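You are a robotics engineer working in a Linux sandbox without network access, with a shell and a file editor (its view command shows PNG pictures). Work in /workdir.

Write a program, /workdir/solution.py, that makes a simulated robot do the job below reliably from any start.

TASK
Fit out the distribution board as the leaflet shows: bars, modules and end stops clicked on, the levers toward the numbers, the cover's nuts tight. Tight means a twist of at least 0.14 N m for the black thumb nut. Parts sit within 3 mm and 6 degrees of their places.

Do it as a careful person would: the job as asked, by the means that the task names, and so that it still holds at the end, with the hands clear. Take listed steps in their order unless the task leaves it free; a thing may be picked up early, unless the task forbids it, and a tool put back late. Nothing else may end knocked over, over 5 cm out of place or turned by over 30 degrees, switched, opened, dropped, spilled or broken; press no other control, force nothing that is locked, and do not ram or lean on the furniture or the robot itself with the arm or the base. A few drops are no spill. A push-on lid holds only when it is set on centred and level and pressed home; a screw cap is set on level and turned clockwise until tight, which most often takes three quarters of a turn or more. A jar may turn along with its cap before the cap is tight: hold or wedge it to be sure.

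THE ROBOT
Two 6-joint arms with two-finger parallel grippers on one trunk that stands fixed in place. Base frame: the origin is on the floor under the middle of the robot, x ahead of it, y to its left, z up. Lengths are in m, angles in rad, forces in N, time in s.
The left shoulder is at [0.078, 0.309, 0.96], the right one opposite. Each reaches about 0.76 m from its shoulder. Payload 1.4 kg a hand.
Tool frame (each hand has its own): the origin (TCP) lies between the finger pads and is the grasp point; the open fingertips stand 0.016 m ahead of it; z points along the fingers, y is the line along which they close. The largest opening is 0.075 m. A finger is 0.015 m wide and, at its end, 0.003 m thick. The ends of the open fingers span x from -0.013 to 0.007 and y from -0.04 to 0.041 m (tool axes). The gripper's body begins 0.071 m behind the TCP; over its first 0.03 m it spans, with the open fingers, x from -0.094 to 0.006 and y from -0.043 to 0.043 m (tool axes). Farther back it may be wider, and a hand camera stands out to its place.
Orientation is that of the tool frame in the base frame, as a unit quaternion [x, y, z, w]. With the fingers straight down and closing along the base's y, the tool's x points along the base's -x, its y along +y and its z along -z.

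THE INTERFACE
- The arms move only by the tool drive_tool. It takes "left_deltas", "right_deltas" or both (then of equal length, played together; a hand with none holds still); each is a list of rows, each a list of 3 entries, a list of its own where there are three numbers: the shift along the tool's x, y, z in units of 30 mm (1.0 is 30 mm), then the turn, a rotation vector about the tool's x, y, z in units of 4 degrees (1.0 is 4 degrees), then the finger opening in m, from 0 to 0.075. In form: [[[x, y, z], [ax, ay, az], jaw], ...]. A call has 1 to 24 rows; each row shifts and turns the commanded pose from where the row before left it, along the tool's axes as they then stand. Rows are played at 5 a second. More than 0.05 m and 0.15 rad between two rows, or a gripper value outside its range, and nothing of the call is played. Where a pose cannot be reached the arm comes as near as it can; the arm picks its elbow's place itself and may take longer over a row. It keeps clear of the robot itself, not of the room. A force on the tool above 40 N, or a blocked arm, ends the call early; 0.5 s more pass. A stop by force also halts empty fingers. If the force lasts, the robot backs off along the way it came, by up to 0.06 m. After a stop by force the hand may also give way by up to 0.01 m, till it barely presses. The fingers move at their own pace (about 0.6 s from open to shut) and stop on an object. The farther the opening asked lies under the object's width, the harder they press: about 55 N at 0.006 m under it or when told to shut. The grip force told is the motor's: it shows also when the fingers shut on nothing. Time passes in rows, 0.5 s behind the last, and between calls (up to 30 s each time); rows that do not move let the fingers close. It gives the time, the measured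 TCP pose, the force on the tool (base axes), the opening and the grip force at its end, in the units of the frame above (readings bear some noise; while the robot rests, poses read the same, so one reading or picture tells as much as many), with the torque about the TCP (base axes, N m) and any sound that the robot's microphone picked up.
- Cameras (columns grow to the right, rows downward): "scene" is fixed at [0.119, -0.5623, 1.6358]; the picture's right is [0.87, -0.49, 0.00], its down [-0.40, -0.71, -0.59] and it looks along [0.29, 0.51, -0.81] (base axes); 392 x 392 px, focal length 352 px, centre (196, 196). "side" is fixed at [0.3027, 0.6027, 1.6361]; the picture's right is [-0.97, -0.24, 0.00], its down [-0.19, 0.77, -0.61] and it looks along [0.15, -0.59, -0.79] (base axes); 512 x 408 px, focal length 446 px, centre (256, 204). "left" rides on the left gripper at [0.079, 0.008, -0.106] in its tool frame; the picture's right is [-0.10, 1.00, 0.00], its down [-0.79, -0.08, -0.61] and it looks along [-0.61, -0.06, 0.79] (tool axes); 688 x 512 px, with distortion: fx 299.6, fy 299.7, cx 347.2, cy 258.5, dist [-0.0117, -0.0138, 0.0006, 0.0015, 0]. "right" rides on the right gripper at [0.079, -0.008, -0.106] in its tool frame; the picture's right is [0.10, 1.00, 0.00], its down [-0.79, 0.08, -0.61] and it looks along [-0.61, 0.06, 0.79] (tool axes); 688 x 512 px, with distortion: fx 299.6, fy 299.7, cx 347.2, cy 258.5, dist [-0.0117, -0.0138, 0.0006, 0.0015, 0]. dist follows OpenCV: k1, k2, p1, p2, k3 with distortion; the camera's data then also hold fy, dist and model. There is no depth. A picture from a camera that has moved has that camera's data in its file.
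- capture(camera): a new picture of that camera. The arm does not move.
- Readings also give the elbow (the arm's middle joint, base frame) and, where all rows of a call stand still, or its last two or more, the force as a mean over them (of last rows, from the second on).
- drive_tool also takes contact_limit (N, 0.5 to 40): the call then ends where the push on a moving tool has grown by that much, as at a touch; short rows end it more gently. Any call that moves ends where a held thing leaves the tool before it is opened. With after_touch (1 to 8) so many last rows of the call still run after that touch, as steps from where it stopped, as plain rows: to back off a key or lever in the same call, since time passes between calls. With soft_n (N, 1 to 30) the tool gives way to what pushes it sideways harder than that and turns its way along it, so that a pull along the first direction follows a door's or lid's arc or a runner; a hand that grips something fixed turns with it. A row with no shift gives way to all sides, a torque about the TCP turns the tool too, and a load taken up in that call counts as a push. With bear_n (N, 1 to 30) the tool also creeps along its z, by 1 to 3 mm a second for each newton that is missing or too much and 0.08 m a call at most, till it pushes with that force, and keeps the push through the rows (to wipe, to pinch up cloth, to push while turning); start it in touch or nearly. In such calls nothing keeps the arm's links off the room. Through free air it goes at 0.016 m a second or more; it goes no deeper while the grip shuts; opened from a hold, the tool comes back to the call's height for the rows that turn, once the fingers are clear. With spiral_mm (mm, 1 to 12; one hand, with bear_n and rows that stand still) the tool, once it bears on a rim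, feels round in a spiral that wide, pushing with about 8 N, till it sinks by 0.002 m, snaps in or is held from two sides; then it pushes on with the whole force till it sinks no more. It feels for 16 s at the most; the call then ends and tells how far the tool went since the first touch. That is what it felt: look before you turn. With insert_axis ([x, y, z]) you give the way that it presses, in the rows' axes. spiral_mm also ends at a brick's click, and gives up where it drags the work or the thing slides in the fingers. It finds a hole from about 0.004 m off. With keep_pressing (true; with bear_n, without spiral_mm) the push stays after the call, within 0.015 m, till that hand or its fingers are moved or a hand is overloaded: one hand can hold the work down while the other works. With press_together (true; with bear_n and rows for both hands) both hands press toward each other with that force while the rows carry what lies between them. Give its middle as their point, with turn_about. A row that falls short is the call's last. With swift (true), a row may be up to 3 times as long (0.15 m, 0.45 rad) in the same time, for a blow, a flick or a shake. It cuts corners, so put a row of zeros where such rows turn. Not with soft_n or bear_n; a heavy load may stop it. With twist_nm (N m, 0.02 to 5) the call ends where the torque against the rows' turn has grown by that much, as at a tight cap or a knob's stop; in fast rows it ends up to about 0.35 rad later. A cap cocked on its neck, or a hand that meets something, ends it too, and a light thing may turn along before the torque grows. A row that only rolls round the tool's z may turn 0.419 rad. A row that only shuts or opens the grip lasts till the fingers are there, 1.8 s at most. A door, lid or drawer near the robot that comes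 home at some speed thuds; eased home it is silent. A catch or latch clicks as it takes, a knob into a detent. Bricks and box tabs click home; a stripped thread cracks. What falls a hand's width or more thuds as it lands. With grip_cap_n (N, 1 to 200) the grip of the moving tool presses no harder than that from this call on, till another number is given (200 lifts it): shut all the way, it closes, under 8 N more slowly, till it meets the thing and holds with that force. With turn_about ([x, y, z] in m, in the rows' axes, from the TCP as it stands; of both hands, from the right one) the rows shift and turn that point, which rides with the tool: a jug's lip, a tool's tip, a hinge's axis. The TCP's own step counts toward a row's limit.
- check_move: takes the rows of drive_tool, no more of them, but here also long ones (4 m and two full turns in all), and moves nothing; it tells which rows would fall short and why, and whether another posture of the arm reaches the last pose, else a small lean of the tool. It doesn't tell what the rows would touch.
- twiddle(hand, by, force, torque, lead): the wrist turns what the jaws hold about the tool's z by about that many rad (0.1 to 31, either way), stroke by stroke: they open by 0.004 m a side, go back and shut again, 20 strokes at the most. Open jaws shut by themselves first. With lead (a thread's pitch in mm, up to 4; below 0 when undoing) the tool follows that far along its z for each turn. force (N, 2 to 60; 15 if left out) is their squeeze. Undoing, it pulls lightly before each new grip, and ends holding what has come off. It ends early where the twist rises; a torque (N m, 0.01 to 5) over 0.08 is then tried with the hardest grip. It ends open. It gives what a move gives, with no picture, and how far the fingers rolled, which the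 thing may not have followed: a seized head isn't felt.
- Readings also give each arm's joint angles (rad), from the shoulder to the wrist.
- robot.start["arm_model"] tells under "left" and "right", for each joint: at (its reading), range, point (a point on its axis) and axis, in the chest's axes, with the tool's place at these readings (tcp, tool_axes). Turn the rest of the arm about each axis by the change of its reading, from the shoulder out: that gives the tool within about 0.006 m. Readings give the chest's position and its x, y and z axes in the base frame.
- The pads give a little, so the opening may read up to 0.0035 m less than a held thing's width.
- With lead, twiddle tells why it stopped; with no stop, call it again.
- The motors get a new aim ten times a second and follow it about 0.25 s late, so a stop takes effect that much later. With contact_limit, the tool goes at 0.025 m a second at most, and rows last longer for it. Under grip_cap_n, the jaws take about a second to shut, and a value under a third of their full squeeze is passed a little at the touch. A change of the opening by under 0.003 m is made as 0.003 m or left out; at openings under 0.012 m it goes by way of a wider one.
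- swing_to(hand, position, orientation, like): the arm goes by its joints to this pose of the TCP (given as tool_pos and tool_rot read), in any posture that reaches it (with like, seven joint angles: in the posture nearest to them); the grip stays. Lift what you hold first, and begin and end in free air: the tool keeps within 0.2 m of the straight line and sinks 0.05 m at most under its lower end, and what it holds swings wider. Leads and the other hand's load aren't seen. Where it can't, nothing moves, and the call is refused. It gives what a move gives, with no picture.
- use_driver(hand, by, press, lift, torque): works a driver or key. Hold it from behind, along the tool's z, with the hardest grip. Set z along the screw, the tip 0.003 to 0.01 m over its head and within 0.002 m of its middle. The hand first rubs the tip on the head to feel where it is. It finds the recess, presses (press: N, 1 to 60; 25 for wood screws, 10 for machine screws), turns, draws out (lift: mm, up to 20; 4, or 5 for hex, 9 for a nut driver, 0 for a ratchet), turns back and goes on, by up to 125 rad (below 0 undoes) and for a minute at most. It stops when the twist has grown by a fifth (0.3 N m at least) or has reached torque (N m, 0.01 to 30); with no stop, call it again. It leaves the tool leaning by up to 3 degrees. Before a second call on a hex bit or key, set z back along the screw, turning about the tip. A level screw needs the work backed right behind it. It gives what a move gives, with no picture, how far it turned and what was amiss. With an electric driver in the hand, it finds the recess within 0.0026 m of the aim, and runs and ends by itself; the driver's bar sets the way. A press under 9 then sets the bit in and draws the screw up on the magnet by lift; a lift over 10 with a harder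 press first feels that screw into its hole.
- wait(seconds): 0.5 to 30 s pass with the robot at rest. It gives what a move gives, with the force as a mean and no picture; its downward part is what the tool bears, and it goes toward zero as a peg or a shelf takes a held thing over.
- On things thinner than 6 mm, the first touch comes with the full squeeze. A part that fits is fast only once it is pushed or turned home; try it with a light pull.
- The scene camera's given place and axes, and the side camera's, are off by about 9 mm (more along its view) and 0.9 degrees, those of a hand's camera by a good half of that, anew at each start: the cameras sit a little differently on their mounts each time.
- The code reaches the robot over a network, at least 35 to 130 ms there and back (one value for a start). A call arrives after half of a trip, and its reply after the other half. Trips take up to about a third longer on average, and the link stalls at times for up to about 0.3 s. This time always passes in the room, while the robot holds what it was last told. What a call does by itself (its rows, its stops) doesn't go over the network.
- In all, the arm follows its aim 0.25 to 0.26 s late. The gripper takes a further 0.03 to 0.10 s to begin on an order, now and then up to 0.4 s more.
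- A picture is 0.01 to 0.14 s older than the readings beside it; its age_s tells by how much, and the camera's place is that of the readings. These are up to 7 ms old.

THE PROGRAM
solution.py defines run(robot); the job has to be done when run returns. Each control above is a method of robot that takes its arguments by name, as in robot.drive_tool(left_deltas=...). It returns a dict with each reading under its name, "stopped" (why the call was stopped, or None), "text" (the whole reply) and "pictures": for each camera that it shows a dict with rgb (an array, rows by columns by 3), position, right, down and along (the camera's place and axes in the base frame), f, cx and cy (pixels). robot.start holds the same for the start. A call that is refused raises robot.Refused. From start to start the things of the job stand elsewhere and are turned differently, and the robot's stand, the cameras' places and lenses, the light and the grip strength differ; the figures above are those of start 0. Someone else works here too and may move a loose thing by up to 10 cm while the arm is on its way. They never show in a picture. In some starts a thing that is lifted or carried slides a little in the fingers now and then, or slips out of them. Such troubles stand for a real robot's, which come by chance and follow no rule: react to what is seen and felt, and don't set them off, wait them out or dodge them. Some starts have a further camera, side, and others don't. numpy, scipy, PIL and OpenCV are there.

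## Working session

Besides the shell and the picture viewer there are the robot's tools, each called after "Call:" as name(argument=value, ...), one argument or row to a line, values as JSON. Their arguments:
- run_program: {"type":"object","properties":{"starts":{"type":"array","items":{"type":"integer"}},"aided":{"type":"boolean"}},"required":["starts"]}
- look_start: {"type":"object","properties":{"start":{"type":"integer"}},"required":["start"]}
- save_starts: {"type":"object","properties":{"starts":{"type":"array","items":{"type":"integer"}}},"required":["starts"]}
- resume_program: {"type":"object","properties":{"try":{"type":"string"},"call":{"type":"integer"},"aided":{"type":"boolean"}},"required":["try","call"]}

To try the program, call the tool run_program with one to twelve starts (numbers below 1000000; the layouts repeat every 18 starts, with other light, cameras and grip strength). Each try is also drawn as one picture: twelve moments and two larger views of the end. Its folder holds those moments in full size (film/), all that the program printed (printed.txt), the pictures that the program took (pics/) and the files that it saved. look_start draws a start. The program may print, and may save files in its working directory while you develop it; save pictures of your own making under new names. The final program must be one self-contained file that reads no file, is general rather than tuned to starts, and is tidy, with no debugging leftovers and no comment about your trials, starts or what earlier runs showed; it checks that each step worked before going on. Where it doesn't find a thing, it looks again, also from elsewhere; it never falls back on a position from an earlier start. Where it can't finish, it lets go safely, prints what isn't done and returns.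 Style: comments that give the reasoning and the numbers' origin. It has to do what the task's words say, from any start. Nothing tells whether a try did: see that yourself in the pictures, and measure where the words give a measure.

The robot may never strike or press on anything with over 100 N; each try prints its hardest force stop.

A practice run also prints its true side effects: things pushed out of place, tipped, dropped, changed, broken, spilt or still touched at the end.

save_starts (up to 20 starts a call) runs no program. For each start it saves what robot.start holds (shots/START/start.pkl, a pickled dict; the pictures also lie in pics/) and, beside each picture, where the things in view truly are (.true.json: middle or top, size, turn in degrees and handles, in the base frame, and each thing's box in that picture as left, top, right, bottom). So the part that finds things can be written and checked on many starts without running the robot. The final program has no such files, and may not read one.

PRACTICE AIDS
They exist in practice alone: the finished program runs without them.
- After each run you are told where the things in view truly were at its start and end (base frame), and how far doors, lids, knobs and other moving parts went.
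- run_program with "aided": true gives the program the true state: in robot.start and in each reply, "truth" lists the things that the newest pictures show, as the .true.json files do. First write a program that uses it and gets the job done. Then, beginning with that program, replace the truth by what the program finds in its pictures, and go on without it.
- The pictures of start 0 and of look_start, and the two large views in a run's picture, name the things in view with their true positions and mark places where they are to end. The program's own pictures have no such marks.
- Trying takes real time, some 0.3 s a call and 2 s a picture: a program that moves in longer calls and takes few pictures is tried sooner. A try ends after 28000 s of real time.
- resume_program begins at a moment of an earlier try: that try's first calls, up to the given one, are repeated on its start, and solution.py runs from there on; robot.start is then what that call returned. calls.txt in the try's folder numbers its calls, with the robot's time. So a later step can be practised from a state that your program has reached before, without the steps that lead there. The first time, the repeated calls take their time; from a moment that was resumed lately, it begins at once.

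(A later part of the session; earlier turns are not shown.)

```bash
cd /workdir; grep -v -E "anchor|STATE|settle|look" runs/046*/log.txt | cut -c1-170 | head -60
```

```text
===== 1 green bar
PLAN green bar piR20/12 fiR21/12 2.9 t=0 call 96 cpu 1
   locate green bar edges 0.69/137 colours 0.84 shown 1.00 [ 0.983 -0.091  0.11 ] [ 0.011  0.025 -0.195]
   locate green bar edges 0.54/132 colours 0.82 shown 1.00 [-0.206  0.202  0.086] [-0.006  0.02  -0.142]
   closed 12.2 on 12.0 miss [0.241 1.016 1.005]
   held green bar edges 0.60/0 colours 0.80 shown 0.97 [-0.4  0.1 -0.4][-0.1  0.1  0.1] wide 0.66 [-0.2 -0.1 -2.5][-1.2 -1.1  0.5]
PLAN green bar fiR21/12 2.9 t=174 call 104 cpu 3
   held green bar edges 0.70/0 colours 0.85 shown 0.97 [-0.3  0.1 -0.3][-0.   0.4  0.2] wide 0.71 [-0.3  0.1 -0.4][-0.1  0.5  0.2]
   held green bar edges 0.70/0 colours 0.86 shown 0.97 [-0.3  0.1 -0.5][0.1 0.1 0.2] wide 0.73 [-0.3  0.1 -0.5][-0.3  0.3  0.3]
   hover off [ 0.8 -0.1  7.6] turn [ 0.   0.1 -0.1] F [1.  0.  1.7] w 12.2 
   lowered off [-1.1 -0.1  3.9] turn [-0.   0.4  0. ] F [ 2.8 -0.2  4.5] w 12.2  aim [0. 0.]
   * f 14 F [ 3.8  0.1 13.6] T [-0.01  0.17  0.  ] dz -5.8 w 12.2 
   * f 18 F [-2.  -0.8 16.8] T [0.04 0.04 0.04] dz -6.8 w 12.2 
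   * f 22 F [ 2.5  0.1 19.7] T [0.05 0.09 0.03] dz -9.0 w 12.2 
   * f 26 F [-0.3 -0.3 24. ] T [ 0.07 -0.04  0.01] dz -9.8 w 12.2 
   pressed off [-0.6  1.3  0.9] turn [ 0.1 -0.7  0. ] F [13.2  1.   3.8] w 12.2  False
   hover off [-1.3  0.2  7.2] turn [-0.   0.3  0.2] F [-1.1 -0.5 -0.3] w 12.2 
   lowered off [0.4 0.1 4. ] turn [-0. -0. -0.] F [-4.3 -0.8  4.5] w 12.2  aim [ 0.2 -0. ]
   * f 14 F [-1.8 -0.5 12.9] T [0.02 0.14 0.01] dz -6.3 w 12.2 
   * f 18 F [-0.1  1.1 16.9] T [-0.01  0.09  0.  ] dz -7.0 w 12.2 
   * f 22 F [-1.9 -0.1 20.8] T [0.   0.01 0.01] dz -7.8 w 12.2 
   * f 26 F [-3.2 -0.7 24.1] T [ 0.14 -0.13  0.1 ] dz -10.1 w 12.2 
   pressed off [-0.8  0.4 -0.2] turn [ 0.1 -0.1 -0. ] F [0.4 0.  5. ] w 12.2  False
   held green bar edges 0.77/0 colours 0.86 shown 0.97 [-0.3 -0.1 -0.4][-0.1  0.5  0.3] wide 0.74 [-0.3 -0.  -0.7][-1.1  0.8  0.6]
   hover off [-0.4  1.4  7. ] turn [-0.1  0.5  0.1] F [ 2.8  0.  -1.4] w 12.2 
   lowered off [2.3 1.4 3.4] turn [ 0.  -0.1 -0.2] F [-0.5 -0.3  4.3] w 12.2  aim [0.3 1.7]
   * f 14 F [ 2.3  0.  12.3] T [0.03 0.22 0.04] dz -5.7 w 12.2 
   * f 18 F [ 0.9  0.1 16.6] T [0.06 0.06 0.07] dz -7.0 w 12.2 
   * f 22 F [-1.1  0.3 20.2] T [-0.08  0.    0.03] dz -7.7 w 12.2 
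   * f 26 F [-2.2 -0.6 24.4] T [ 0.08 -0.07  0.12] dz -10.1 w 12.2 
   pressed off [-0.5  1.1 -0.5] turn [-0.3  0.4 -0.3] F [-5.9 -0.4  5.1] w 12.2  False
   hover off [0.5 1.  8.4] turn [-0.2  0.9 -0.2] F [-8.  -0.9 -1.7] w 12.2 
   lowered off [0.1 0.4 3.9] turn [-0.1  0.2 -0.2] F [ 1.5 -0.3  5.2] w 12.2  aim [-0.2  1.8]
   * f 14 F [ 1.4  0.6 12.3] T [0.04 0.06 0.04] dz -5.9 w 12.2 
   * f 18 F [-1.1 -0.2 15.6] T [ 0.07 -0.03  0.05] dz -7.1 w 12.2 
   * f 22 F [ 1.2  0.4 20.1] T [ 0.03 -0.07  0.08] dz -9.1 w 12.2 
   * f 26 F [ 3.7  0.7 24.4] T [ 0.08 -0.01  0.12] dz -10.2 w 12.2 
   pressed off [-0.2  1.1  0.9] turn [-0.1 -0.2 -0.3] F [8.8 0.8 3.8] w 12.2  False
   held green bar edges 0.75/0 colours 0.87 shown 0.97 [-0.3 -0.1 -0.5][-0.1  0.7  0.3] wide 0.76 [-0.2 -0.1 -1.2][-1.4  1.6  0.6]
   hover off [0.9 0.6 8.5] turn [-0.2 -0.1 -0.2] F [-10.2  -0.8  -0.5] w 12.2 
   lowered off [ 1.5 -0.   3.6] turn [-0.1 -0.2 -0.2] F [2.4 0.4 5. ] w 12.2  aim [0. 2.]
   * f 14 F [-6.7  0.1 13.1] T [-0.03  0.03 -0.04] dz -6.6 w 12.2 
   * f 18 F [ 2.4  1.  16.5] T [-0.03  0.13  0.01] dz -7.1 w 12.2 
   * f 22 F [ 1.8  1.9 20.1] T [-0.11  0.1   0.06] dz -9.4 w 12.2 
   * f 26 F [ 6.7  1.9 24.4] T [-0.06  0.09  0.06] dz -10.1 w 12.2 
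   pressed off [ 0.  -0.5 -0.3] turn [-0.2 -0.9 -0.2] F [9.2 1.6 4.7] w 12.2  False
   hover off [1.2 1.3 9. ] turn [-0.2  0.1 -0. ] F [ 3.2 -0.1 -0.2] w 12.2 
   lowered off [1.7 1.  3.4] turn [-0.1 -0.4 -0.1] F [-6.  -1.3  4.3] w 12.2  aim [0. 2.]
   * f 14 F [-6.4  0.3 13.3] T [ 0.03  0.05 -0.05] dz -6.2 w 12.2 
   * f 18 F [-1.6  1.1 16.1] T [ 0.03  0.12 -0.03] dz -6.9 w 12.2 
   * f 22 F [ 1.6  0.  19.4] T [ 0.1  -0.02  0.05] dz -8.9 w 12.2 
   * f 26 F [ 3.7  0.7 23.9] T [0.   0.   0.08] dz -10.2 w 12.2 
   pressed off [-0.3  0.2 -0.6] turn [-0.1 -0.  -0.4] F [-0.3  0.3  5.7] w 12.2  False
   held green bar edges 0.71/0 colours 0.87 shown 0.97 [-0.4 -0.1 -0.4][-0.1  0.7  0.3] wide 0.72 [-0.3 -0.1 -1. ][-1.5  1.3  0.6]
   hover off [1.3 1.2 8.1] turn [-0.1  0.1 -0.2] F [ 3.4 -0.1 -1.2] w 12.2 
   lowered off [2.4 0.8 3.2] turn [-0.  -0.3 -0.3] F [-2.8  0.5  5.3] w 12.2  aim [-0.2  2. ]
   * f 14 F [ 2.2  0.5 12.1] T [-0.02  0.15  0.03] dz -5.8 w 12.2 
   * f 18 F [ 1.9  0.7 17. ] T [-0.03  0.09 -0.01] dz -6.9 w 12.2 
   * f 22 F [ 3.7  0.4 20.9] T [-0.01  0.03  0.04] dz -9.4 w 12.2 
   * f 26 F [ 4.9  1.5 25.6] T [-0.06  0.01  0.03] dz -10.2 w 12.2 
```

```bash
cd /workdir && wc -l src/*.py dev/*.py && cat dev/full.py && cat dev/dv.py && cat dev/head.txt
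```

```text
   109 src/a_geom.py
   144 src/b_solids.py
   114 src/c_models.py
   310 src/d_vision.py
    91 src/e_kinematics.py
   113 src/f_calibration.py
   244 src/g_arm.py
   178 src/h_things.py
   308 src/i_scene.py
    72 src/j_routes.py
    55 src/k_grasps.py
   340 src/l_plan.py
    13 src/m_seats.py
   368 src/n_actions.py
   170 src/o_job.py
    52 dev/arm0.py
    28 dev/base0.py
     8 dev/build.py
   171 dev/dv.py
     4 dev/full.py
    34 dev/kin.py
    29 dev/kin0.py
    24 dev/looks.py
    26 dev/replay.py
    18 dev/show.py
    17 dev/show_log.py
    21 dev/survey_prog.py
    88 dev/xp.py
  3149 total
import sys; sys.path.insert(0,'/workdir/dev'); import build; lib=build.load(); globals().update({k:v for k,v in vars(lib).items() if not k.startswith('__')})
lib.DEBUG=1
@logged
def run(robot): dev_run(robot,per_part=220)
"""development helpers"""
import sys,pickle,glob,os,time
for _f in sorted(glob.glob('/workdir/src/[a-y]_*.py')): exec(compile(open(_f).read(),_f,'exec'))
DEBUG=False
np.set_printoptions(precision=3,suppress=True,linewidth=170)
def cam_pose(p): 
    U,_,V=np.linalg.svd(np.column_stack([p['right'],p['down'],p['along']])); return pose(p['position'],U@V)
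def grid(ims,n):
    ims=list(ims); h=max(i.shape[0] for i in ims); w=max(i.shape[1] for i in ims)
    ims=[cv2.copyMakeBorder(i,0,h-i.shape[0],0,w-i.shape[1],0) for i in ims]
    while len(ims)%n: ims.append(np.zeros_like(ims[0]))
    return np.vstack([np.hstack(ims[i:i+n]) for i in range(0,len(ims),n)])
def overlay(view,bodies,others,table,size=None,s=2,label='',pad=25,gamma=1.0,full=False):
    es=[Edges(view,[b],[o for o in list(bodies)+list(others) if o is not b],table,limit=3000) for b in bodies]
    uv=np.vstack([view.project(e.P) for e in es])
    x0=y0=0; x1,y1=view.size
    if len(uv) and not full:
        x0,y0=np.maximum(uv.min(0)-pad,0).astype(int); x1,y1=np.minimum(uv.max(0)+pad,view.size).astype(int)
    if size: s=min(size[0]/(x1-x0),size[1]/(y1-y0))
    im=np.ascontiguousarray(view.rgb[y0:y1,x0:x1,::-1])
    if gamma!=1: im=(255*(im/255.)**gamma).astype('u1')
    im=cv2.resize(im,None,fx=s,fy=s,interpolation=cv2.INTER_CUBIC)
    for e in es:
        if not len(e): continue
        uv,n,_=e.in_picture(view,e.P)
        for u,m in zip(uv,n):
            c=(u-[x0,y0]+0.5)*s-0.5; t=np.array([-m[1],m[0]])*2
            cv2.line(im,tuple(np.round((c-t)*16).astype(int)),tuple(np.round((c+t)*16).astype(int)),(255,0,255),1,cv2.LINE_AA,4)
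    im=np.ascontiguousarray(im[::-1,::-1]); cv2.putText(im,label,(3,14),0,0.5,(0,255,255),1); return im
def rectify(view,T,xr,yr,z,res,grid_mm=10):
    """picture on plane z of frame T; X up, Y left (mm)"""
    xs=np.arange(xr[1],xr[0],-res); ys=np.arange(yr[1],yr[0],-res)
    P=np.stack(np.broadcast_arrays(xs[:,None],ys[None,:],float(z)),-1)*MM
    uv=view.project(apply(T,P)).astype('f4'); im=cv2.remap(np.ascontiguousarray(view.rgb[...,::-1]),uv[...,0],uv[...,1],cv2.INTER_CUBIC)
    if grid_mm:
      for x in range(int(np.ceil(xr[0]/grid_mm))*grid_mm,int(xr[1]),grid_mm):
        cv2.putText(im,str(x),(0,int((xr[1]-x)/res)+4),0,0.35,(0,255,255))
        for y in range(int(np.ceil(yr[0]/grid_mm))*grid_mm,int(yr[1]),grid_mm): cv2.circle(im,(int(round((yr[1]-y)/res)),int(round((xr[1]-x)/res))),1,(255,0,255),-1)
      for y in range(int(np.ceil(yr[0]/grid_mm))*grid_mm,int(yr[1]),grid_mm): cv2.putText(im,str(y),(int((yr[1]-y)/res)-8,10),0,0.35,(0,255,255))
    return im
def refit_planes(shape,items,table,fixed=(),iters=4,sig=1.5,verbose=True,ps=0.01):
    """items: (view, T, others). Free offsets of all planes, with per-view poses. Prints changes."""
    nP=len(shape.planes); d=np.zeros(nP); tw=np.zeros((len(items),6))
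    E=[Edges(v,[Body(shape,T)],o,(table if table is not None else T),limit=3000) for v,T,o in items]
    for it in range(iters):
        span=[4,3,2.5,2,2,2][it]; N=nP+6*len(items); rows=[];res=[];ws=[]
        for k,((v,T,o),e) in enumerate(zip(items,E)):
            src=shape.source[e.index]; i1=shape.first[src[:,0]]+src[:,1]; i2=shape.first[src[:,0]]+src[:,2]
            A=np.stack([shape.planes[i1,:3],shape.planes[i2,:3]],1).astype(float); Ai=T[:3,:3]@np.linalg.pinv(A)
            P=e.P+Ai[:,:,0]*d[i1,None]+Ai[:,:,1]*d[i2,None]; P=apply(twisted(np.eye(4),tw[k],T[:3,3]),P)
            off,found,gain=e.measure(v,P,span); J=np.zeros((len(P),N)); r=np.arange(len(P))
            J[r,i1]=np.einsum('ij,ij->i',Ai[:,:,0],e.side)*gain; J[r,i2]=np.einsum('ij,ij->i',Ai[:,:,1],e.side)*gain
            J[:,nP+6*k:nP+6*k+6]=np.hstack([e.side,np.cross(P-T[:3,3],e.side)])*gain[:,None]
            rows.append(J); res.append(off); ws.append(found**2*e.weight*4)
        J=np.vstack(rows); r=np.concatenate(res); w0=np.concatenate(ws)
        pr=np.r_[np.full(nP,1/(sig*MM)**2),np.tile([1/ps**2]*3+[1/.03**2]*3,len(items))]
        for k,s in enumerate(shape.solids):
            sl=slice(shape.first[k],shape.first[k]+len(s.planes))
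            if s.print_only: pr[sl][np.abs(s.planes[:,2])>.9]=1e10
        for k,n in fixed:
            s=shape.solids[k]; pr[shape.first[k]:shape.first[k]+len(s.planes)][np.abs(s.planes[:,:3]@n)>.9]=1e11
        x=np.r_[d,tw.ravel()]; st=np.zeros(N)
        for _ in range(4):
            w=w0/(1+((r-J@st)/(0.35*span))**2)**2; H=J.T@(J*w[:,None])+np.diag(pr); st=np.linalg.solve(H,J.T@(w*r)-pr*x)
        x+=st; d=x[:nP]; tw=x[nP:].reshape(-1,6)
    sd=np.sqrt(np.diag(np.linalg.inv(H)))[:nP]; names=list(COLOURS)
    for k,s in enumerate(shape.solids):
        if s.smooth and len(s.planes)>8:
            sl=slice(shape.first[k],shape.first[k]+len(s.planes)); n=s.planes[:,:3]; m=np.abs(n[:,2])<.5
            W=1/sd[sl][m]; c=np.linalg.lstsq(np.c_[n[m,:2],np.ones(m.sum())]*W[:,None],d[sl][m]*W,rcond=None)[0]
            top=np.argmax(n[:,2]); print(k,names[s.paint],'rod centre',np.round((s.corners.mean(0)[:2]+c[:2])*1e3,1),'dr %.1f'%(c[2]*1e3),'top %.1f'%((s.corners[:,2].max()+d[sl][top])*1e3)); continue
        out=[]
        for ax in range(3):
            for sg in(-1,1):
                j=np.argmax(s.planes[:,ax]*sg); g=shape.first[k]+j
                out.append(('%6.1f'%(sg*(-s.planes[j,3]+d[g])*1e3))+('?' if sd[g]>0.6*MM else ' '))
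        print('%2d %-8s'%(k,names[s.paint]),'x',out[0],out[1],'y',out[2],out[3],'z',out[4],out[5])
    return [twisted(T,t) for (v,T,o),t in zip(items,tw)]
def logged(fn):
    import traceback
    def run(robot):
        sys.stdout=open('log.txt','w',buffering=1); t0=time.time()
        try: fn(robot)
        except Exception: traceback.print_exc(file=sys.stdout); sys.__stdout__.write('EXC\n')
        print('wall %.0f cpu %.0f'%(time.time()-t0,time.process_time()))
    return run
def make_arms(robot):
    cal=Calibration(); L,R=Arm(robot,'left',cal),Arm(robot,'right',cal); L.other,R.other=R,L; return cal,L,R
class Counted:
    """robot wrapper that counts calls and logs them"""
    def __init__(s,robot,n=0): s.__dict__.update(robot=robot,n=n,verbose=False,t=0)
    def __getattr__(s,k):
        v=getattr(s.robot,k)
        if not callable(v) or k=='Refused': return v
        def f(**kw):
            if s.n>s.__dict__.get('limit',1e9): raise Watchdog()
            s.n+=1; r=v(**kw); s.t=r.get('time_s',s.t); s.truth=r.get('truth',s.__dict__.get('truth'))
            extra={x:r[x] for x in r if not x.startswith(('left_','right_','chest','left joints allow','right joints allow','taken')) and x not in('time_s','text','pictures','stopped','truth','stops so far')}
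            if extra or r.get('stopped'): print('   [call %d %s]'%(s.n,k),r.get('stopped'),extra)
            return r
        return f
def _ids():
    d={'kind:'+k:v for k,v in KINDS.items()}; d.update({'shape:'+k:v.shape for k,v in KINDS.items()}); d.update(basekind=BASE_KIND,base=BASE,rest=REST); return d
def save_state(name,obj,robot):
    ids={id(v):k for k,v in _ids().items()}; ids[id(robot)]='robot'
    class P(pickle.Pickler):
        def persistent_id(s,o): return ids.get(id(o))
    P(open(name+'.state','wb')).dump((obj,robot.n)); print('STATE',name,'at call',robot.n,'t',robot.t)
def load_state(path,robot):
    ids=_ids(); ids['robot']=robot
    class U(pickle.Unpickler):
        def persistent_load(s,k): return ids[k]
    obj,robot.n=U(open(path,'rb')).load(); return obj
class Stub: pass
def offline(state,start):
    """load a state offline; gives (obj, viewer) where viewer(path, jaw) makes a View from a saved picture"""
    import json
    robot=Stub(); robot.start=pickle.load(open(f'/workdir/shots/{start}/start.pkl','rb'))
    o=load_state(state,robot); sc=o[0] if isinstance(o,tuple) else o
    cal,L,R=make_arms(robot); m0={'left':L.mount,'right':R.mount}
    def viewer(path,jaw):
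        p=json.load(open(path.replace('.png','.json'))); p['rgb']=cv2.imread(path)[...,::-1].copy()
        a=[a for a in sc.arms if a.name in os.path.basename(path)][0]
        a.q=inverse(a.side,camera_pose(p)@inv(m0[a.name]))[0]; a.width=jaw
        return sc.view(a,p)
    return o,viewer

def where(arm,S):
    d=inv(S)@arm.tool()@arm.grip; tr=[np.array(t['centre']) for t in arm.robot.__dict__.get('truth') or [] if arm.held and arm.held.kind.name.split()[-1] in t['name']]; tr=min(tr,key=lambda c:norm(c-arm.held.middle())) if tr else ''
    return 'off %s turn %s F %s w %.1f %s'%((d[:3,3]/MM).round(1),(rotvec(d[:3,:3])/DEG).round(1),arm.force,arm.width/MM,tr)
def show_steps(steps):
    return ' '.join('%s%s%d/%d'%(x.verb[:2],x.arm.name[0].upper(),round(np.degrees(np.arccos(np.clip(-(x.T@x.grasp@leaning(x.lean))[2,2],-1,1)))),round(x.width/MM))+'!'*bool(x.room<.01)+('~%d'%round(x.lean/DEG) if x.lean else '') for x in steps)
def debug_picture(scene,view):
    """remember the believed state with each picture, to draw overlays offline"""
    n=view.arm.robot.n
    st=dict(n=n,arm=view.arm.name,T=view.T,f=view.f,centre=view.centre,k=view.k,base=scene.base.T,things=[(t.kind.name,t.T,t.fitted,t.flat) for t in scene.things],hand=[b.T for b in view.hand],stand=[f.T for f in scene.fixtures],jpg=cv2.imencode('.jpg',view.rgb[...,::-1],[1,95])[1])
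    pickle.dump(st,open('looks.pkl','ab')); print('   [look %d %s]'%(n,view.arm.name))
def dev_run(robot,resume=None,first=0,last=99,per_part=170):
    """the job with checkpoints"""
    robot=Counted(robot)
    scene=load_state(resume,robot) if resume else Scene(robot)
    if not resume and not begin(scene): return
    for k,(name,place) in list(enumerate(SEATS))[first:last]:
        print('=====',k,name); save_state('p%d'%k,scene,robot); robot.limit=robot.n+per_part
        if not install(scene,KINDS[name],seat_of(scene,place)): print('GAVE UP',name); break
    else: save_state('p%d'%(k+1),scene,robot)
    robot.limit=robot.n+60; leave(scene); print('END t=%.0f calls %d'%(robot.t,robot.n))
    return scene

def grip_change(a,b):
    d=b@inv(a); return '%s%s'%(((apply(d,PAD)-PAD)/MM).round(1),(rotvec(d[:3,:3])/DEG).round(1))
def record_move(commands,part,q_before,reply):
    import inspect
    who=[f.function for f in inspect.stack(0)[2:5]]
    for a,qs in commands.items():
        pickle.dump(dict(n=a.robot.n,side=a.side,before=q_before[a],cmds=[qs[min(i,len(qs)-1)] for i in part],after=a.q,who=who,x=a.lag.x.copy(),held=a.held and a.held.kind.name,force=a.force,torque=a.torque,stopped=reply['stopped'],t=reply['time_s']),open('moves.pkl','ab'))
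class Watchdog(Exception): pass

def truth_of(arm,thing,word,T=None):
    """true centre of the nearest thing with that word in its name, minus the believed one; board axes via the cover"""
    tr=arm.robot.__dict__.get('truth') or []
    c=[np.array(t['centre']) for t in tr if word in t['name']]
    return min(c,key=lambda x:norm(x-thing.middle())) if c else None

def strip_test(arm,nut):
    arm.set_jaw(0.005,grip_cap_n=200)
    for k in range(3):
        tools=[twisted(arm.tool(),np.r_[0,0,0,0,0,-k*4*DEG],nut.middle()) for k in range(1,5)]
        try: arm.follow([arm.motors(T) for T in tools],free=False)
        except Trouble as e: print('   *',e); break
        print('   * full grip twist %.2f'%(arm.torque+cross(arm.tool()[:3,3]-nut.middle(),arm.force))[2],[t['yaw'] for t in arm.robot.truth or [] if 'nut' in t['name']])
import sys; sys.path.insert(0,'/workdir/dev'); import build; lib=build.load(); globals().update({k:v for k,v in vars(lib).items() if not k.startswith('__')})
```

```bash
cd /workdir && cat src/n_actions.py
```

```text
# ---------------------------------------------------------------------------
# Taking, moving and setting down
# ---------------------------------------------------------------------------
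HOME = np.array([-0.5, 0.1, 1.68, 1.35, 1.58, -0.3])  # beside the table, out of the other arm's way
SQUEEZE = 10 * MM  # the jaws are told so much under a thing's width; from 6 mm on that gives the full grip


def look(scene, arm):
    """A new picture, which corrects the arm's calibration and tells how its load sits."""
    view = scene.view(arm)
    found = scene.anchor(view)
    if DEBUG: print('   anchor %.2f/%d' % (found.score, found.count), found.twist[:3] / MM, found.twist[3:] / DEG)
    if arm.held:
        scene.locate_held(view)
    if DEBUG: debug_picture(scene, view)
    return view


def obstacles_for(scene, arm):
    return scene.others(arm.held) + arm.other.bodies()


def travel(scene, arm, T):
    if arm.adrift:
        arm.regain_track()
    arm.follow(route(arm, T, obstacles_for(scene, arm)))


def hover(scene, arm, T):
    """Go to where the hand is just clear above the pose T, and look."""
    go_home(scene, arm.other)
    travel(scene, arm, above(arm, T, obstacles_for(scene, arm)))
    return look(scene, arm)


def go_home(scene, arm):
    if norm(arm.q - HOME) > 0.15:
        travel(scene, arm, scene.calibration.tool(arm.side, HOME))


def rise(scene, arm):
    """Go straight up until hand and load are clear."""
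    arm.follow(arm.line(above(arm, arm.tool(), obstacles_for(scene, arm)), 8 * MM))


def descend(arm, T, careful=False):
    """Come straight down to a pose, after moving over it."""
    over = raised(arm, T, max(0.0, apply(arm.tool(), PAD)[2] - apply(T, PAD)[2]))
    if careful:
        arm.settle(over, 0.8 * MM, tries=3)
    arm.follow(arm.line(over, 8 * MM) * (not careful) + arm.line(T, 8 * MM, over), free=False)


def differ(A, B, shift, turn):
    """Whether two poses are more than so many mm or degrees apart."""
    way = twist_between(A, B)
    return norm(way[:3]) > shift * MM or norm(way[3:]) > turn * DEG


def find_again(scene, view, thing, doubt=3.0):
    """Measure a thing from close by. Gives whether it is still near enough to where the plan had it."""
    before = thing.T
    if colour_match(view, thing, scene.others(thing))[1] < 0.2:  # it is hidden from here
        return True
    if scene.locate(view, thing, doubt, 1.3 * doubt) < (0.9 if doubt > 2 else 0.7) and scene.locate(view, thing, 10, 15) < 1.25:
        scene.things.remove(thing)
        raise Trouble("the %s is not where it was" % thing.kind.name)
    return not differ(before, thing.T, 6, 7)


def grip(arm, thing, step):
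    """Shut the jaws. Gives whether they hold something of the right width; the pads give by up to 3.5 mm."""
    arm.set_jaw(max(0.0, step.width - SQUEEZE))
    if DEBUG: print('   closed %.1f on %.1f' % (arm.width / MM, step.width / MM), 'miss', (inv(thing.T @ step.grasp @ leaning(step.lean)) @ arm.tool())[:3, 3] / MM)
    if not -4 * MM < arm.width - step.width < 3 * MM:
        arm.set_jaw(step.width + step.room)
        return False
    # The flat jaws have turned the thing square to them and pushed it to their middle.
    held = inv(arm.tool()) @ thing.T
    across, pads = held[:3, :3] @ step.grasp[:3, 1], apply(held @ step.grasp, PAD)
    turn = unit(cross(across, Y)) * math.acos(min(1.0, across[1]))
    arm.held, arm.grip = thing, twisted(held, np.concatenate([-pads[1] * Y, turn]), pads)
    arm.first_grip, arm.grip_doubt, arm.most_shown = arm.grip, 2.5 if step.lean else 0.8 if thing.flat else 1.5, 0.0
    arm.holding, arm.closed, thing.flat = step.width, arm.width, False
    return True


def let_go(arm, room):
    arm.held = None
    arm.set_jaw(arm.holding + room)


def pick(scene, thing, step, *_):
    arm, grasp = step.arm, step.grasp @ leaning(step.lean)
    arm.jaw = min(step.width + step.room, WIDE_OPEN)
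    if not find_again(scene, hover(scene, arm, thing.T @ grasp), thing):
        return
    descend(arm, thing.T @ grasp, step.room < AMPLE_ROOM or step.lean or not thing.flat)
    if not find_again(scene, look(scene, arm), thing, 1.5):
        rise(scene, arm)
        return
    T = thing.T @ grasp
    arm.settle(T, 1.2 * MM, tries=5, height=0.7)
    miss = apply(arm.tool(), PAD) - apply(T, PAD)
    if miss[2] > 4.5 * MM or norm(miss) > 7 * MM:
        raise Trouble("the fingers do not get round the %s" % thing.kind.name)
    # For a flat thing the fingertips are let rest on the table, so that they get all of its height.
    if height_of(hand_at(arm.side, T, arm.jaw)) < 2.5 * MM:
        arm.follow([arm.motors(shifted(T, -1.5 * MM * Z))], free=False)
    if not grip(arm, thing, step):
        raise Trouble("the jaws have missed the %s" % thing.kind.name)
    rise(scene, arm)
    look(scene, arm)


def set_down(scene, thing, step, *_):
    arm = step.arm
    hover(scene, arm, step.T @ inv(arm.grip))
    T = step.T @ inv(arm.grip)
    descend(arm, shifted(T, (lacking_height(hand_at(arm.side, T, arm.width)) - 2.5 * MM) * Z))
    let_go(arm, step.room)
    thing.T, thing.flat = step.T, True
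    rise(scene, arm)
    find_again(scene, look(scene, arm), thing)


def hand_over(scene, thing, offer, take, *_):
    giver, taker = offer.arm, take.arm
    go_home(scene, taker)
    travel(scene, giver, offer.T @ offer.grasp)
    look(scene, giver)
    if differ(inv(offer.grasp), giver.grip, 4, 6):
        return
    taker.jaw = min(take.width + take.room, WIDE_OPEN)
    travel(scene, taker, thing.T @ take.grasp @ pose(-0.04 * Z))
    # The two arms' calibrations may disagree by some millimetres, so the taker goes by its own pictures.
    for back, doubt in ((0.018, 4.0), (0.0, 1.5)):
        view = look(scene, taker)
        if scene.locate(view, thing, doubt, 0.6 * doubt) < 1.0 and back:
            scene.locate_offered(view)
            if differ(inv(offer.grasp), giver.grip, 6, 6):
                return
        T = thing.T @ take.grasp
        start = T @ pose(apply(inv(T), taker.tool()[:3, 3])[2] * Z)
        taker.follow(taker.line(start, 8 * MM) + taker.line(T @ pose(-back * Z), 8 * MM, start))
    taker.settle(T, 1.2 * MM, tries=3, height=1.0)
    taken = grip(taker, thing, take)
    leaver = giver if taken else taker
    if taken:
        let_go(giver, offer.room)
    leaver.follow(leaver.line(leaver.tool() @ pose(-0.04 * Z), 10 * MM))
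    go_home(scene, leaver)
    if not taken:
        raise Trouble("the %s hand has missed the %s" % (taker.name, thing.kind.name))
    look(scene, taker)


def drag(scene, thing, step, *_):
    """Draw a thing along with a fingertip pressed on it: rubber holds better on the thing than that does on wood."""
    arm, shift = step.arm, step.T[:3, 3] - thing.T[:3, 3]
    arm.jaw = 0.0
    if not find_again(scene, hover(scene, arm, thing.T @ step.grasp), thing):
        return
    T = thing.T @ step.grasp
    descend(arm, T, True)
    force, tip = 6 * (0.4 * unit(shift) - Z), 16 * MM * Z
    path = arm.line(shifted(T, 1.1 * shift), 6 * MM, T)  # the thing lags by about a tenth
    commands = arm.lead([arm.q] * 2 + path + path[-1:] * 2)
    play({arm: [q + share * arm.push(q, force, tip) for q, share in zip(commands, [0.5] + [1] * (len(path) + 1) + [0.5, 0])]})
    thing.T = step.T
    rise(scene, arm)
    view = look(scene, arm)
    scene.locate(view, thing, 10, 15)
    find_again(scene, view, thing)


# ---------------------------------------------------------------------------
# Fitting
# ---------------------------------------------------------------------------
# How far over its seat a part first meets its counterpart and how far down it is led before it is pressed (mm), how far
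# aside it comes down past its neighbour (mm), how hard it is pressed (N), and whether it clicks. Clips take at about 14 N.
Fitting = namedtuple("Fitting", "depth lowest aside force clicks")


def fitting_of(thing):
    if thing.kind.name.endswith(" bar"):
        return Fitting(5.5, -2, 0.0, 22, True)
    return {ENTRY: Fitting(22, -2, 0.0, 8, False), BUSBAR: Fitting(7.4, -2, 0.0, 25, True), COVER: Fitting(14, -2, 0.0, 8, False),
            NUT: Fitting(4, 1.5, 0.0, 5, False), STOP: Fitting(5, -2, 2.5, 22, True)}.get(thing.shape, Fitting(5, -2, 4.0, 22, True))


def press(arm, force, point):
    """Push with what is in the hand and ease off again. Gives whether something clicked."""
    shares, more = (0.2, 0.4, 0.6, 0.8, 1, 1, 1, 0.6, 0.3, 0.1), arm.push(arm.q, force, point)
    arm.heard = ""
    arm.lag.fade(len(shares), 0)
    play({arm: [arm.q + share * more for share in shares]})
    return bool(arm.heard)


class Search:
    """Where the way in may truly lie, as chances on a grid round the seat (mm). The camera tells distances worst, so
    the doubt is longest along its view. Each try that fails rules out its surroundings."""

    CELL, CATCH = 0.25, 1.2  # the parts find their way from so far off

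    def __init__(self, ray):
        self.places = np.moveaxis(np.mgrid[-24:25, -24:25], 0, -1) * self.CELL
        level = unit(ray[:2])
        along, across = self.places @ level, self.places @ (level[1], -level[0])
        self.chance = np.exp(-0.5 * ((along / (0.8 + 1.2 * norm(unit(ray)[:2]))) ** 2 + across ** 2))
        self.heights, self.felt = along * ray[2] / max(norm(ray[:2]), 0.5 * abs(ray[2])), []

    def aim(self):
        chance = self.chance
        if self.felt:  # a part that meets the rim early is farther from the camera than it seemed
            chance = chance * np.exp(-0.5 * ((self.heights - np.median(self.felt)) / 1.2) ** 2)
        best = cv2.GaussianBlur(chance, (0, 0), 0.8 / self.CELL).argmax()
        return np.append(self.places.reshape(-1, 2)[best], 0) * MM

    def tried(self, place, early):
        self.chance *= 1 - 0.8 * np.exp(-(np.linalg.norm(self.places - place, axis=2) / self.CATCH) ** 4)
        self.felt += [early] if -1.5 < early < 4 else []


def fit_in(scene, thing, step, *_):
    arm, seat, how = step.arm, step.T, fitting_of(thing)
    # Modules are set on from left to right, so their free side is the right; the end stops' is the outer one.
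    outward = thing.shape is STOP and apply(inv(scene.base.T), seat[:3, 3])[1] > 0
    aside = how.aside * MM * scene.base.T[:3, 1] * (1 if outward else -1)

    def tool_at(offset, height):
        return shifted(seat, offset + height * MM * Z) @ inv(arm.grip)

    def miss():
        return (thing.T[:3, 3] - seat[:3, 3]) / MM

    # What has clicked on cannot be taken off again, so this is the time to make sure of its colour and its way round.
    if scene.reconsider([hover(scene, arm, tool_at(aside, 0))], thing, 0.15):
        arm.grip = arm.first_grip = inv(arm.tool()) @ thing.T
        return
    if differ(inv(step.grasp), arm.grip, 2.5, 4):
        return
    descend(arm, tool_at(aside, how.depth + 5), True)
    search = Search(thing.middle() - (arm.tool() @ arm.mount)[:3, 3])
    for attempt in range(12):
        if attempt % (2 if how.clicks else 3) == 0:
            look(scene, arm)
            if differ(inv(step.grasp), arm.grip, 4, 8):
                rise(scene, arm)
                return
        aim, foot = search.aim(), arm.grip[:3, 3]
        over = tool_at(aim + aside / 4, how.depth + 3)
        if arm.settle(over, (0.9 if how.clicks else 0.6) * MM, foot, 4) > 5 * MM:
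            raise Trouble("something is in the way of the %s" % thing.kind.name)
        if DEBUG: print('   hover', where(arm, seat))
        arm.follow(arm.line(tool_at(aim, how.lowest), 4 * MM, over), free=False)
        if DEBUG: print('   lowered', where(arm, seat), 'aim', (seat[:3, :3].T @ aim / MM)[:2].round(1))
        search.tried(miss()[:2], miss()[2] - how.depth)
        if how.clicks or miss()[2] < 7:
            # A module is leant on its neighbour meanwhile, which keeps it in its place on the rail.
            clicked = press(arm, -how.force * Z - 2.5 * unit(aside) * (how.aside > 3), foot)
            if DEBUG: print('   pressed', where(arm, seat), clicked)
            if clicked or not how.clicks and miss()[2] < 2 and norm(miss()) < 4.5:
                break
        arm.follow(arm.line(over, 6 * MM))
    else:
        raise Trouble("the %s does not go in" % thing.kind.name)
    if thing.shape is NUT:
        catch_thread(arm, thing)
    let_go(arm, TIGHT_ROOM)
    thing.T = seat
    rise(scene, arm)
    score = scene.locate(look(scene, arm), thing, 2, 2)
    if DEBUG: print('   rests', (inv(seat) @ thing.T)[:3, 3] / MM, rotvec((inv(seat) @ thing.T)[:3, :3]) / DEG, '%.2f' % score)
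    # A click says that a part is home. The others have to be seen there.
    if how.clicks or score > 0.9 and not differ(seat, thing.T, 3, 180 if thing.shape is NUT else 6):
        thing.T, thing.fitted = seat, True


ACTIONS = {"pick": pick, "set down": set_down, "offer": hand_over, "drag": drag, "fit": fit_in}


# ---------------------------------------------------------------------------
# Tightening the nuts. An upright hand hardly reaches the studs, so the hand
# may be tilted and then circles the nut.
# ---------------------------------------------------------------------------
NUT_WIDTH, NUT_ROOM = 22 * MM, 10 * MM
TURN_STEP = 7.2 * DEG
NUT_GRIP = 55  # N; the pads then slip round the nut at about 0.5 N m, which spares the thread
TIGHT = 0.22  # N m; a margin on the 0.14 asked for


def catch_thread(arm, nut):
    """Turn a nut a little before it is let go, so that the fingers cannot lift it off again."""
    tools = [twisted(arm.tool(), np.concatenate([np.zeros(3), -k * TURN_STEP * Z]), nut.middle()) for k in range(1, 4)]
    with contextlib.suppress(Trouble):
        arm.follow([arm.motors(T) for T in tools], free=False)


def best_stroke(scene, nut, doubt):
    """An arm and its poses, in the nut's frame, for a long clockwise stroke with the hand as upright as it can be."""
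    angles, options, obstacles = -np.arange(round(2 * math.pi / TURN_STEP)) * TURN_STEP, [], scene.others(nut)
    for tilt in np.arange(-50, 51, 10) * DEG:
        # A corner of a tilted fingertip comes lower, so such a hand grips higher.
        grasps = poses((10 + 2 * abs(tilt)) * MM * Z, turns(2, angles) @ ry(tilt) @ DOWN) @ pose(MM * X - PAD)
        tools = shifted(nut.T, (seat_of(scene, (0, 0, POST_TOP + 3))[2, 3] - nut.T[2, 3]) * Z) @ grasps
        for arm in scene.arms:
            room = arm.calibration.rough_motors(arm.side, tools)[1]
            good = [free > 0.15 and clearance(hand_at(arm.side, T, NUT_WIDTH + NUT_ROOM), obstacles, 2 * MM) > 1.5 * MM
                    for T, free in zip(tools, room)]
            for first, count in itertools.product(range(len(angles)), range(5, 24, 2)):
                part = np.arange(first, first + count + 1) % len(angles)
                if all(good[k] for k in part):
                    cost = 13 / count + abs(tilt) + 6 * max(0, 0.45 - room[part].min()) ** 2 + doubt * np.random.random()
                    options.append((cost, arm, grasps[part]))
    if not options:
        raise Trouble("no hand can turn the nut")
    return min(options, key=lambda entry: entry[0])[1:]


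def turn_once(arm, nut, stroke):
    """Grip the nut, turn it and let go. Gives whether it resisted, and how far it was turned."""
    path = [arm.motors(nut.T @ grasp) for grasp in stroke]
    if arm.settle(nut.T @ stroke[0], 1.5 * MM, tries=4, height=0.7) > 4 * MM:
        raise Trouble("the fingers do not get round the nut")
    try:
        arm.set_jaw(NUT_WIDTH - SQUEEZE, grip_cap_n=NUT_GRIP)
        if abs(arm.width - NUT_WIDTH) > 4 * MM:
            raise Trouble("the jaws have missed the nut")
        stopped = arm.follow(path[1:], free=False, twist_nm=TIGHT)["stopped"]
        reached = np.linalg.norm(path - arm.q, axis=1).argmin()
        if DEBUG: print('   * twist %.2f' % (arm.torque + cross(arm.tool()[:3, 3] - nut.middle(), arm.force))[2], reached, 'z %.2f' % ((nut.T[2, 3] - TABLE_Z) / MM - 70), 'hand', apply(inv(nut.T) @ arm.tool(), PAD) / MM, arm.force, 'w %.1f' % (arm.width / MM), truth_of(arm, nut, 'nut'))
    finally:
        arm.set_jaw(NUT_WIDTH + NUT_ROOM, grip_cap_n=200)
    if arm.adrift:
        arm.regain_track()
    arm.follow(path[:max(reached, 1)][::-1])
    return "torque" in (stopped or ""), reached * TURN_STEP


def tighten(scene, nut, doubt):
    """Turn a nut down stroke by stroke until it stands firm."""
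    arm, stroke = best_stroke(scene, nut, doubt)
    if DEBUG: print('PLAN stroke', arm.name, (len(stroke) - 1) * 7.2, 'tilt %.0f' % (math.acos(-stroke[0][2, 2]) / DEG))
    down = seat_of(scene, (0, 0, POST_TOP + 3))[2, 3]
    arm.jaw = NUT_WIDTH + NUT_ROOM
    hover(scene, arm, nut.T @ stroke[0])
    descend(arm, nut.T @ stroke[0], True)
    firm, strokes_left = 0, 2 * math.pi * (THREAD / PITCH + 3) / (TURN_STEP * (len(stroke) - 1))
    # Friction in the joints can pass for resistance once, so it has to be felt again, and more often while the count
    # of turns says that the nut is not yet down.
    while firm < (2 if nut.T[2, 3] < down + 0.3 * MM else 4):
        if strokes_left < 0:
            raise Trouble("the nut does not get tight")
        resisted, angle = turn_once(arm, nut, stroke)
        firm, strokes_left = (firm + 1) * resisted, strokes_left - 1
        nut.T = shifted(nut.T, -min(angle / (2 * math.pi) * PITCH * MM, nut.T[2, 3] - down) * Z)
    rise(scene, arm)
    seen = Thing(nut.kind, shifted(nut.T, (down - nut.T[2, 3]) * Z))
    found = fit(look(scene, arm), [seen], scene.others(nut), TABLE, seen.middle(), spread((0.7, 0.7, 3), 0.5))
    if DEBUG: print('   * nut ends', found.twist[:3] / MM, '%.2f' % found.score)
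    if found.twist[2] > 3 * MM:  # one picture tells its height to about 1.5 mm
        nut.T = shifted(seen.T, found.twist[2] * Z)
        raise Trouble("the nut is not down on the cover")
    nut.T = seen.T
```

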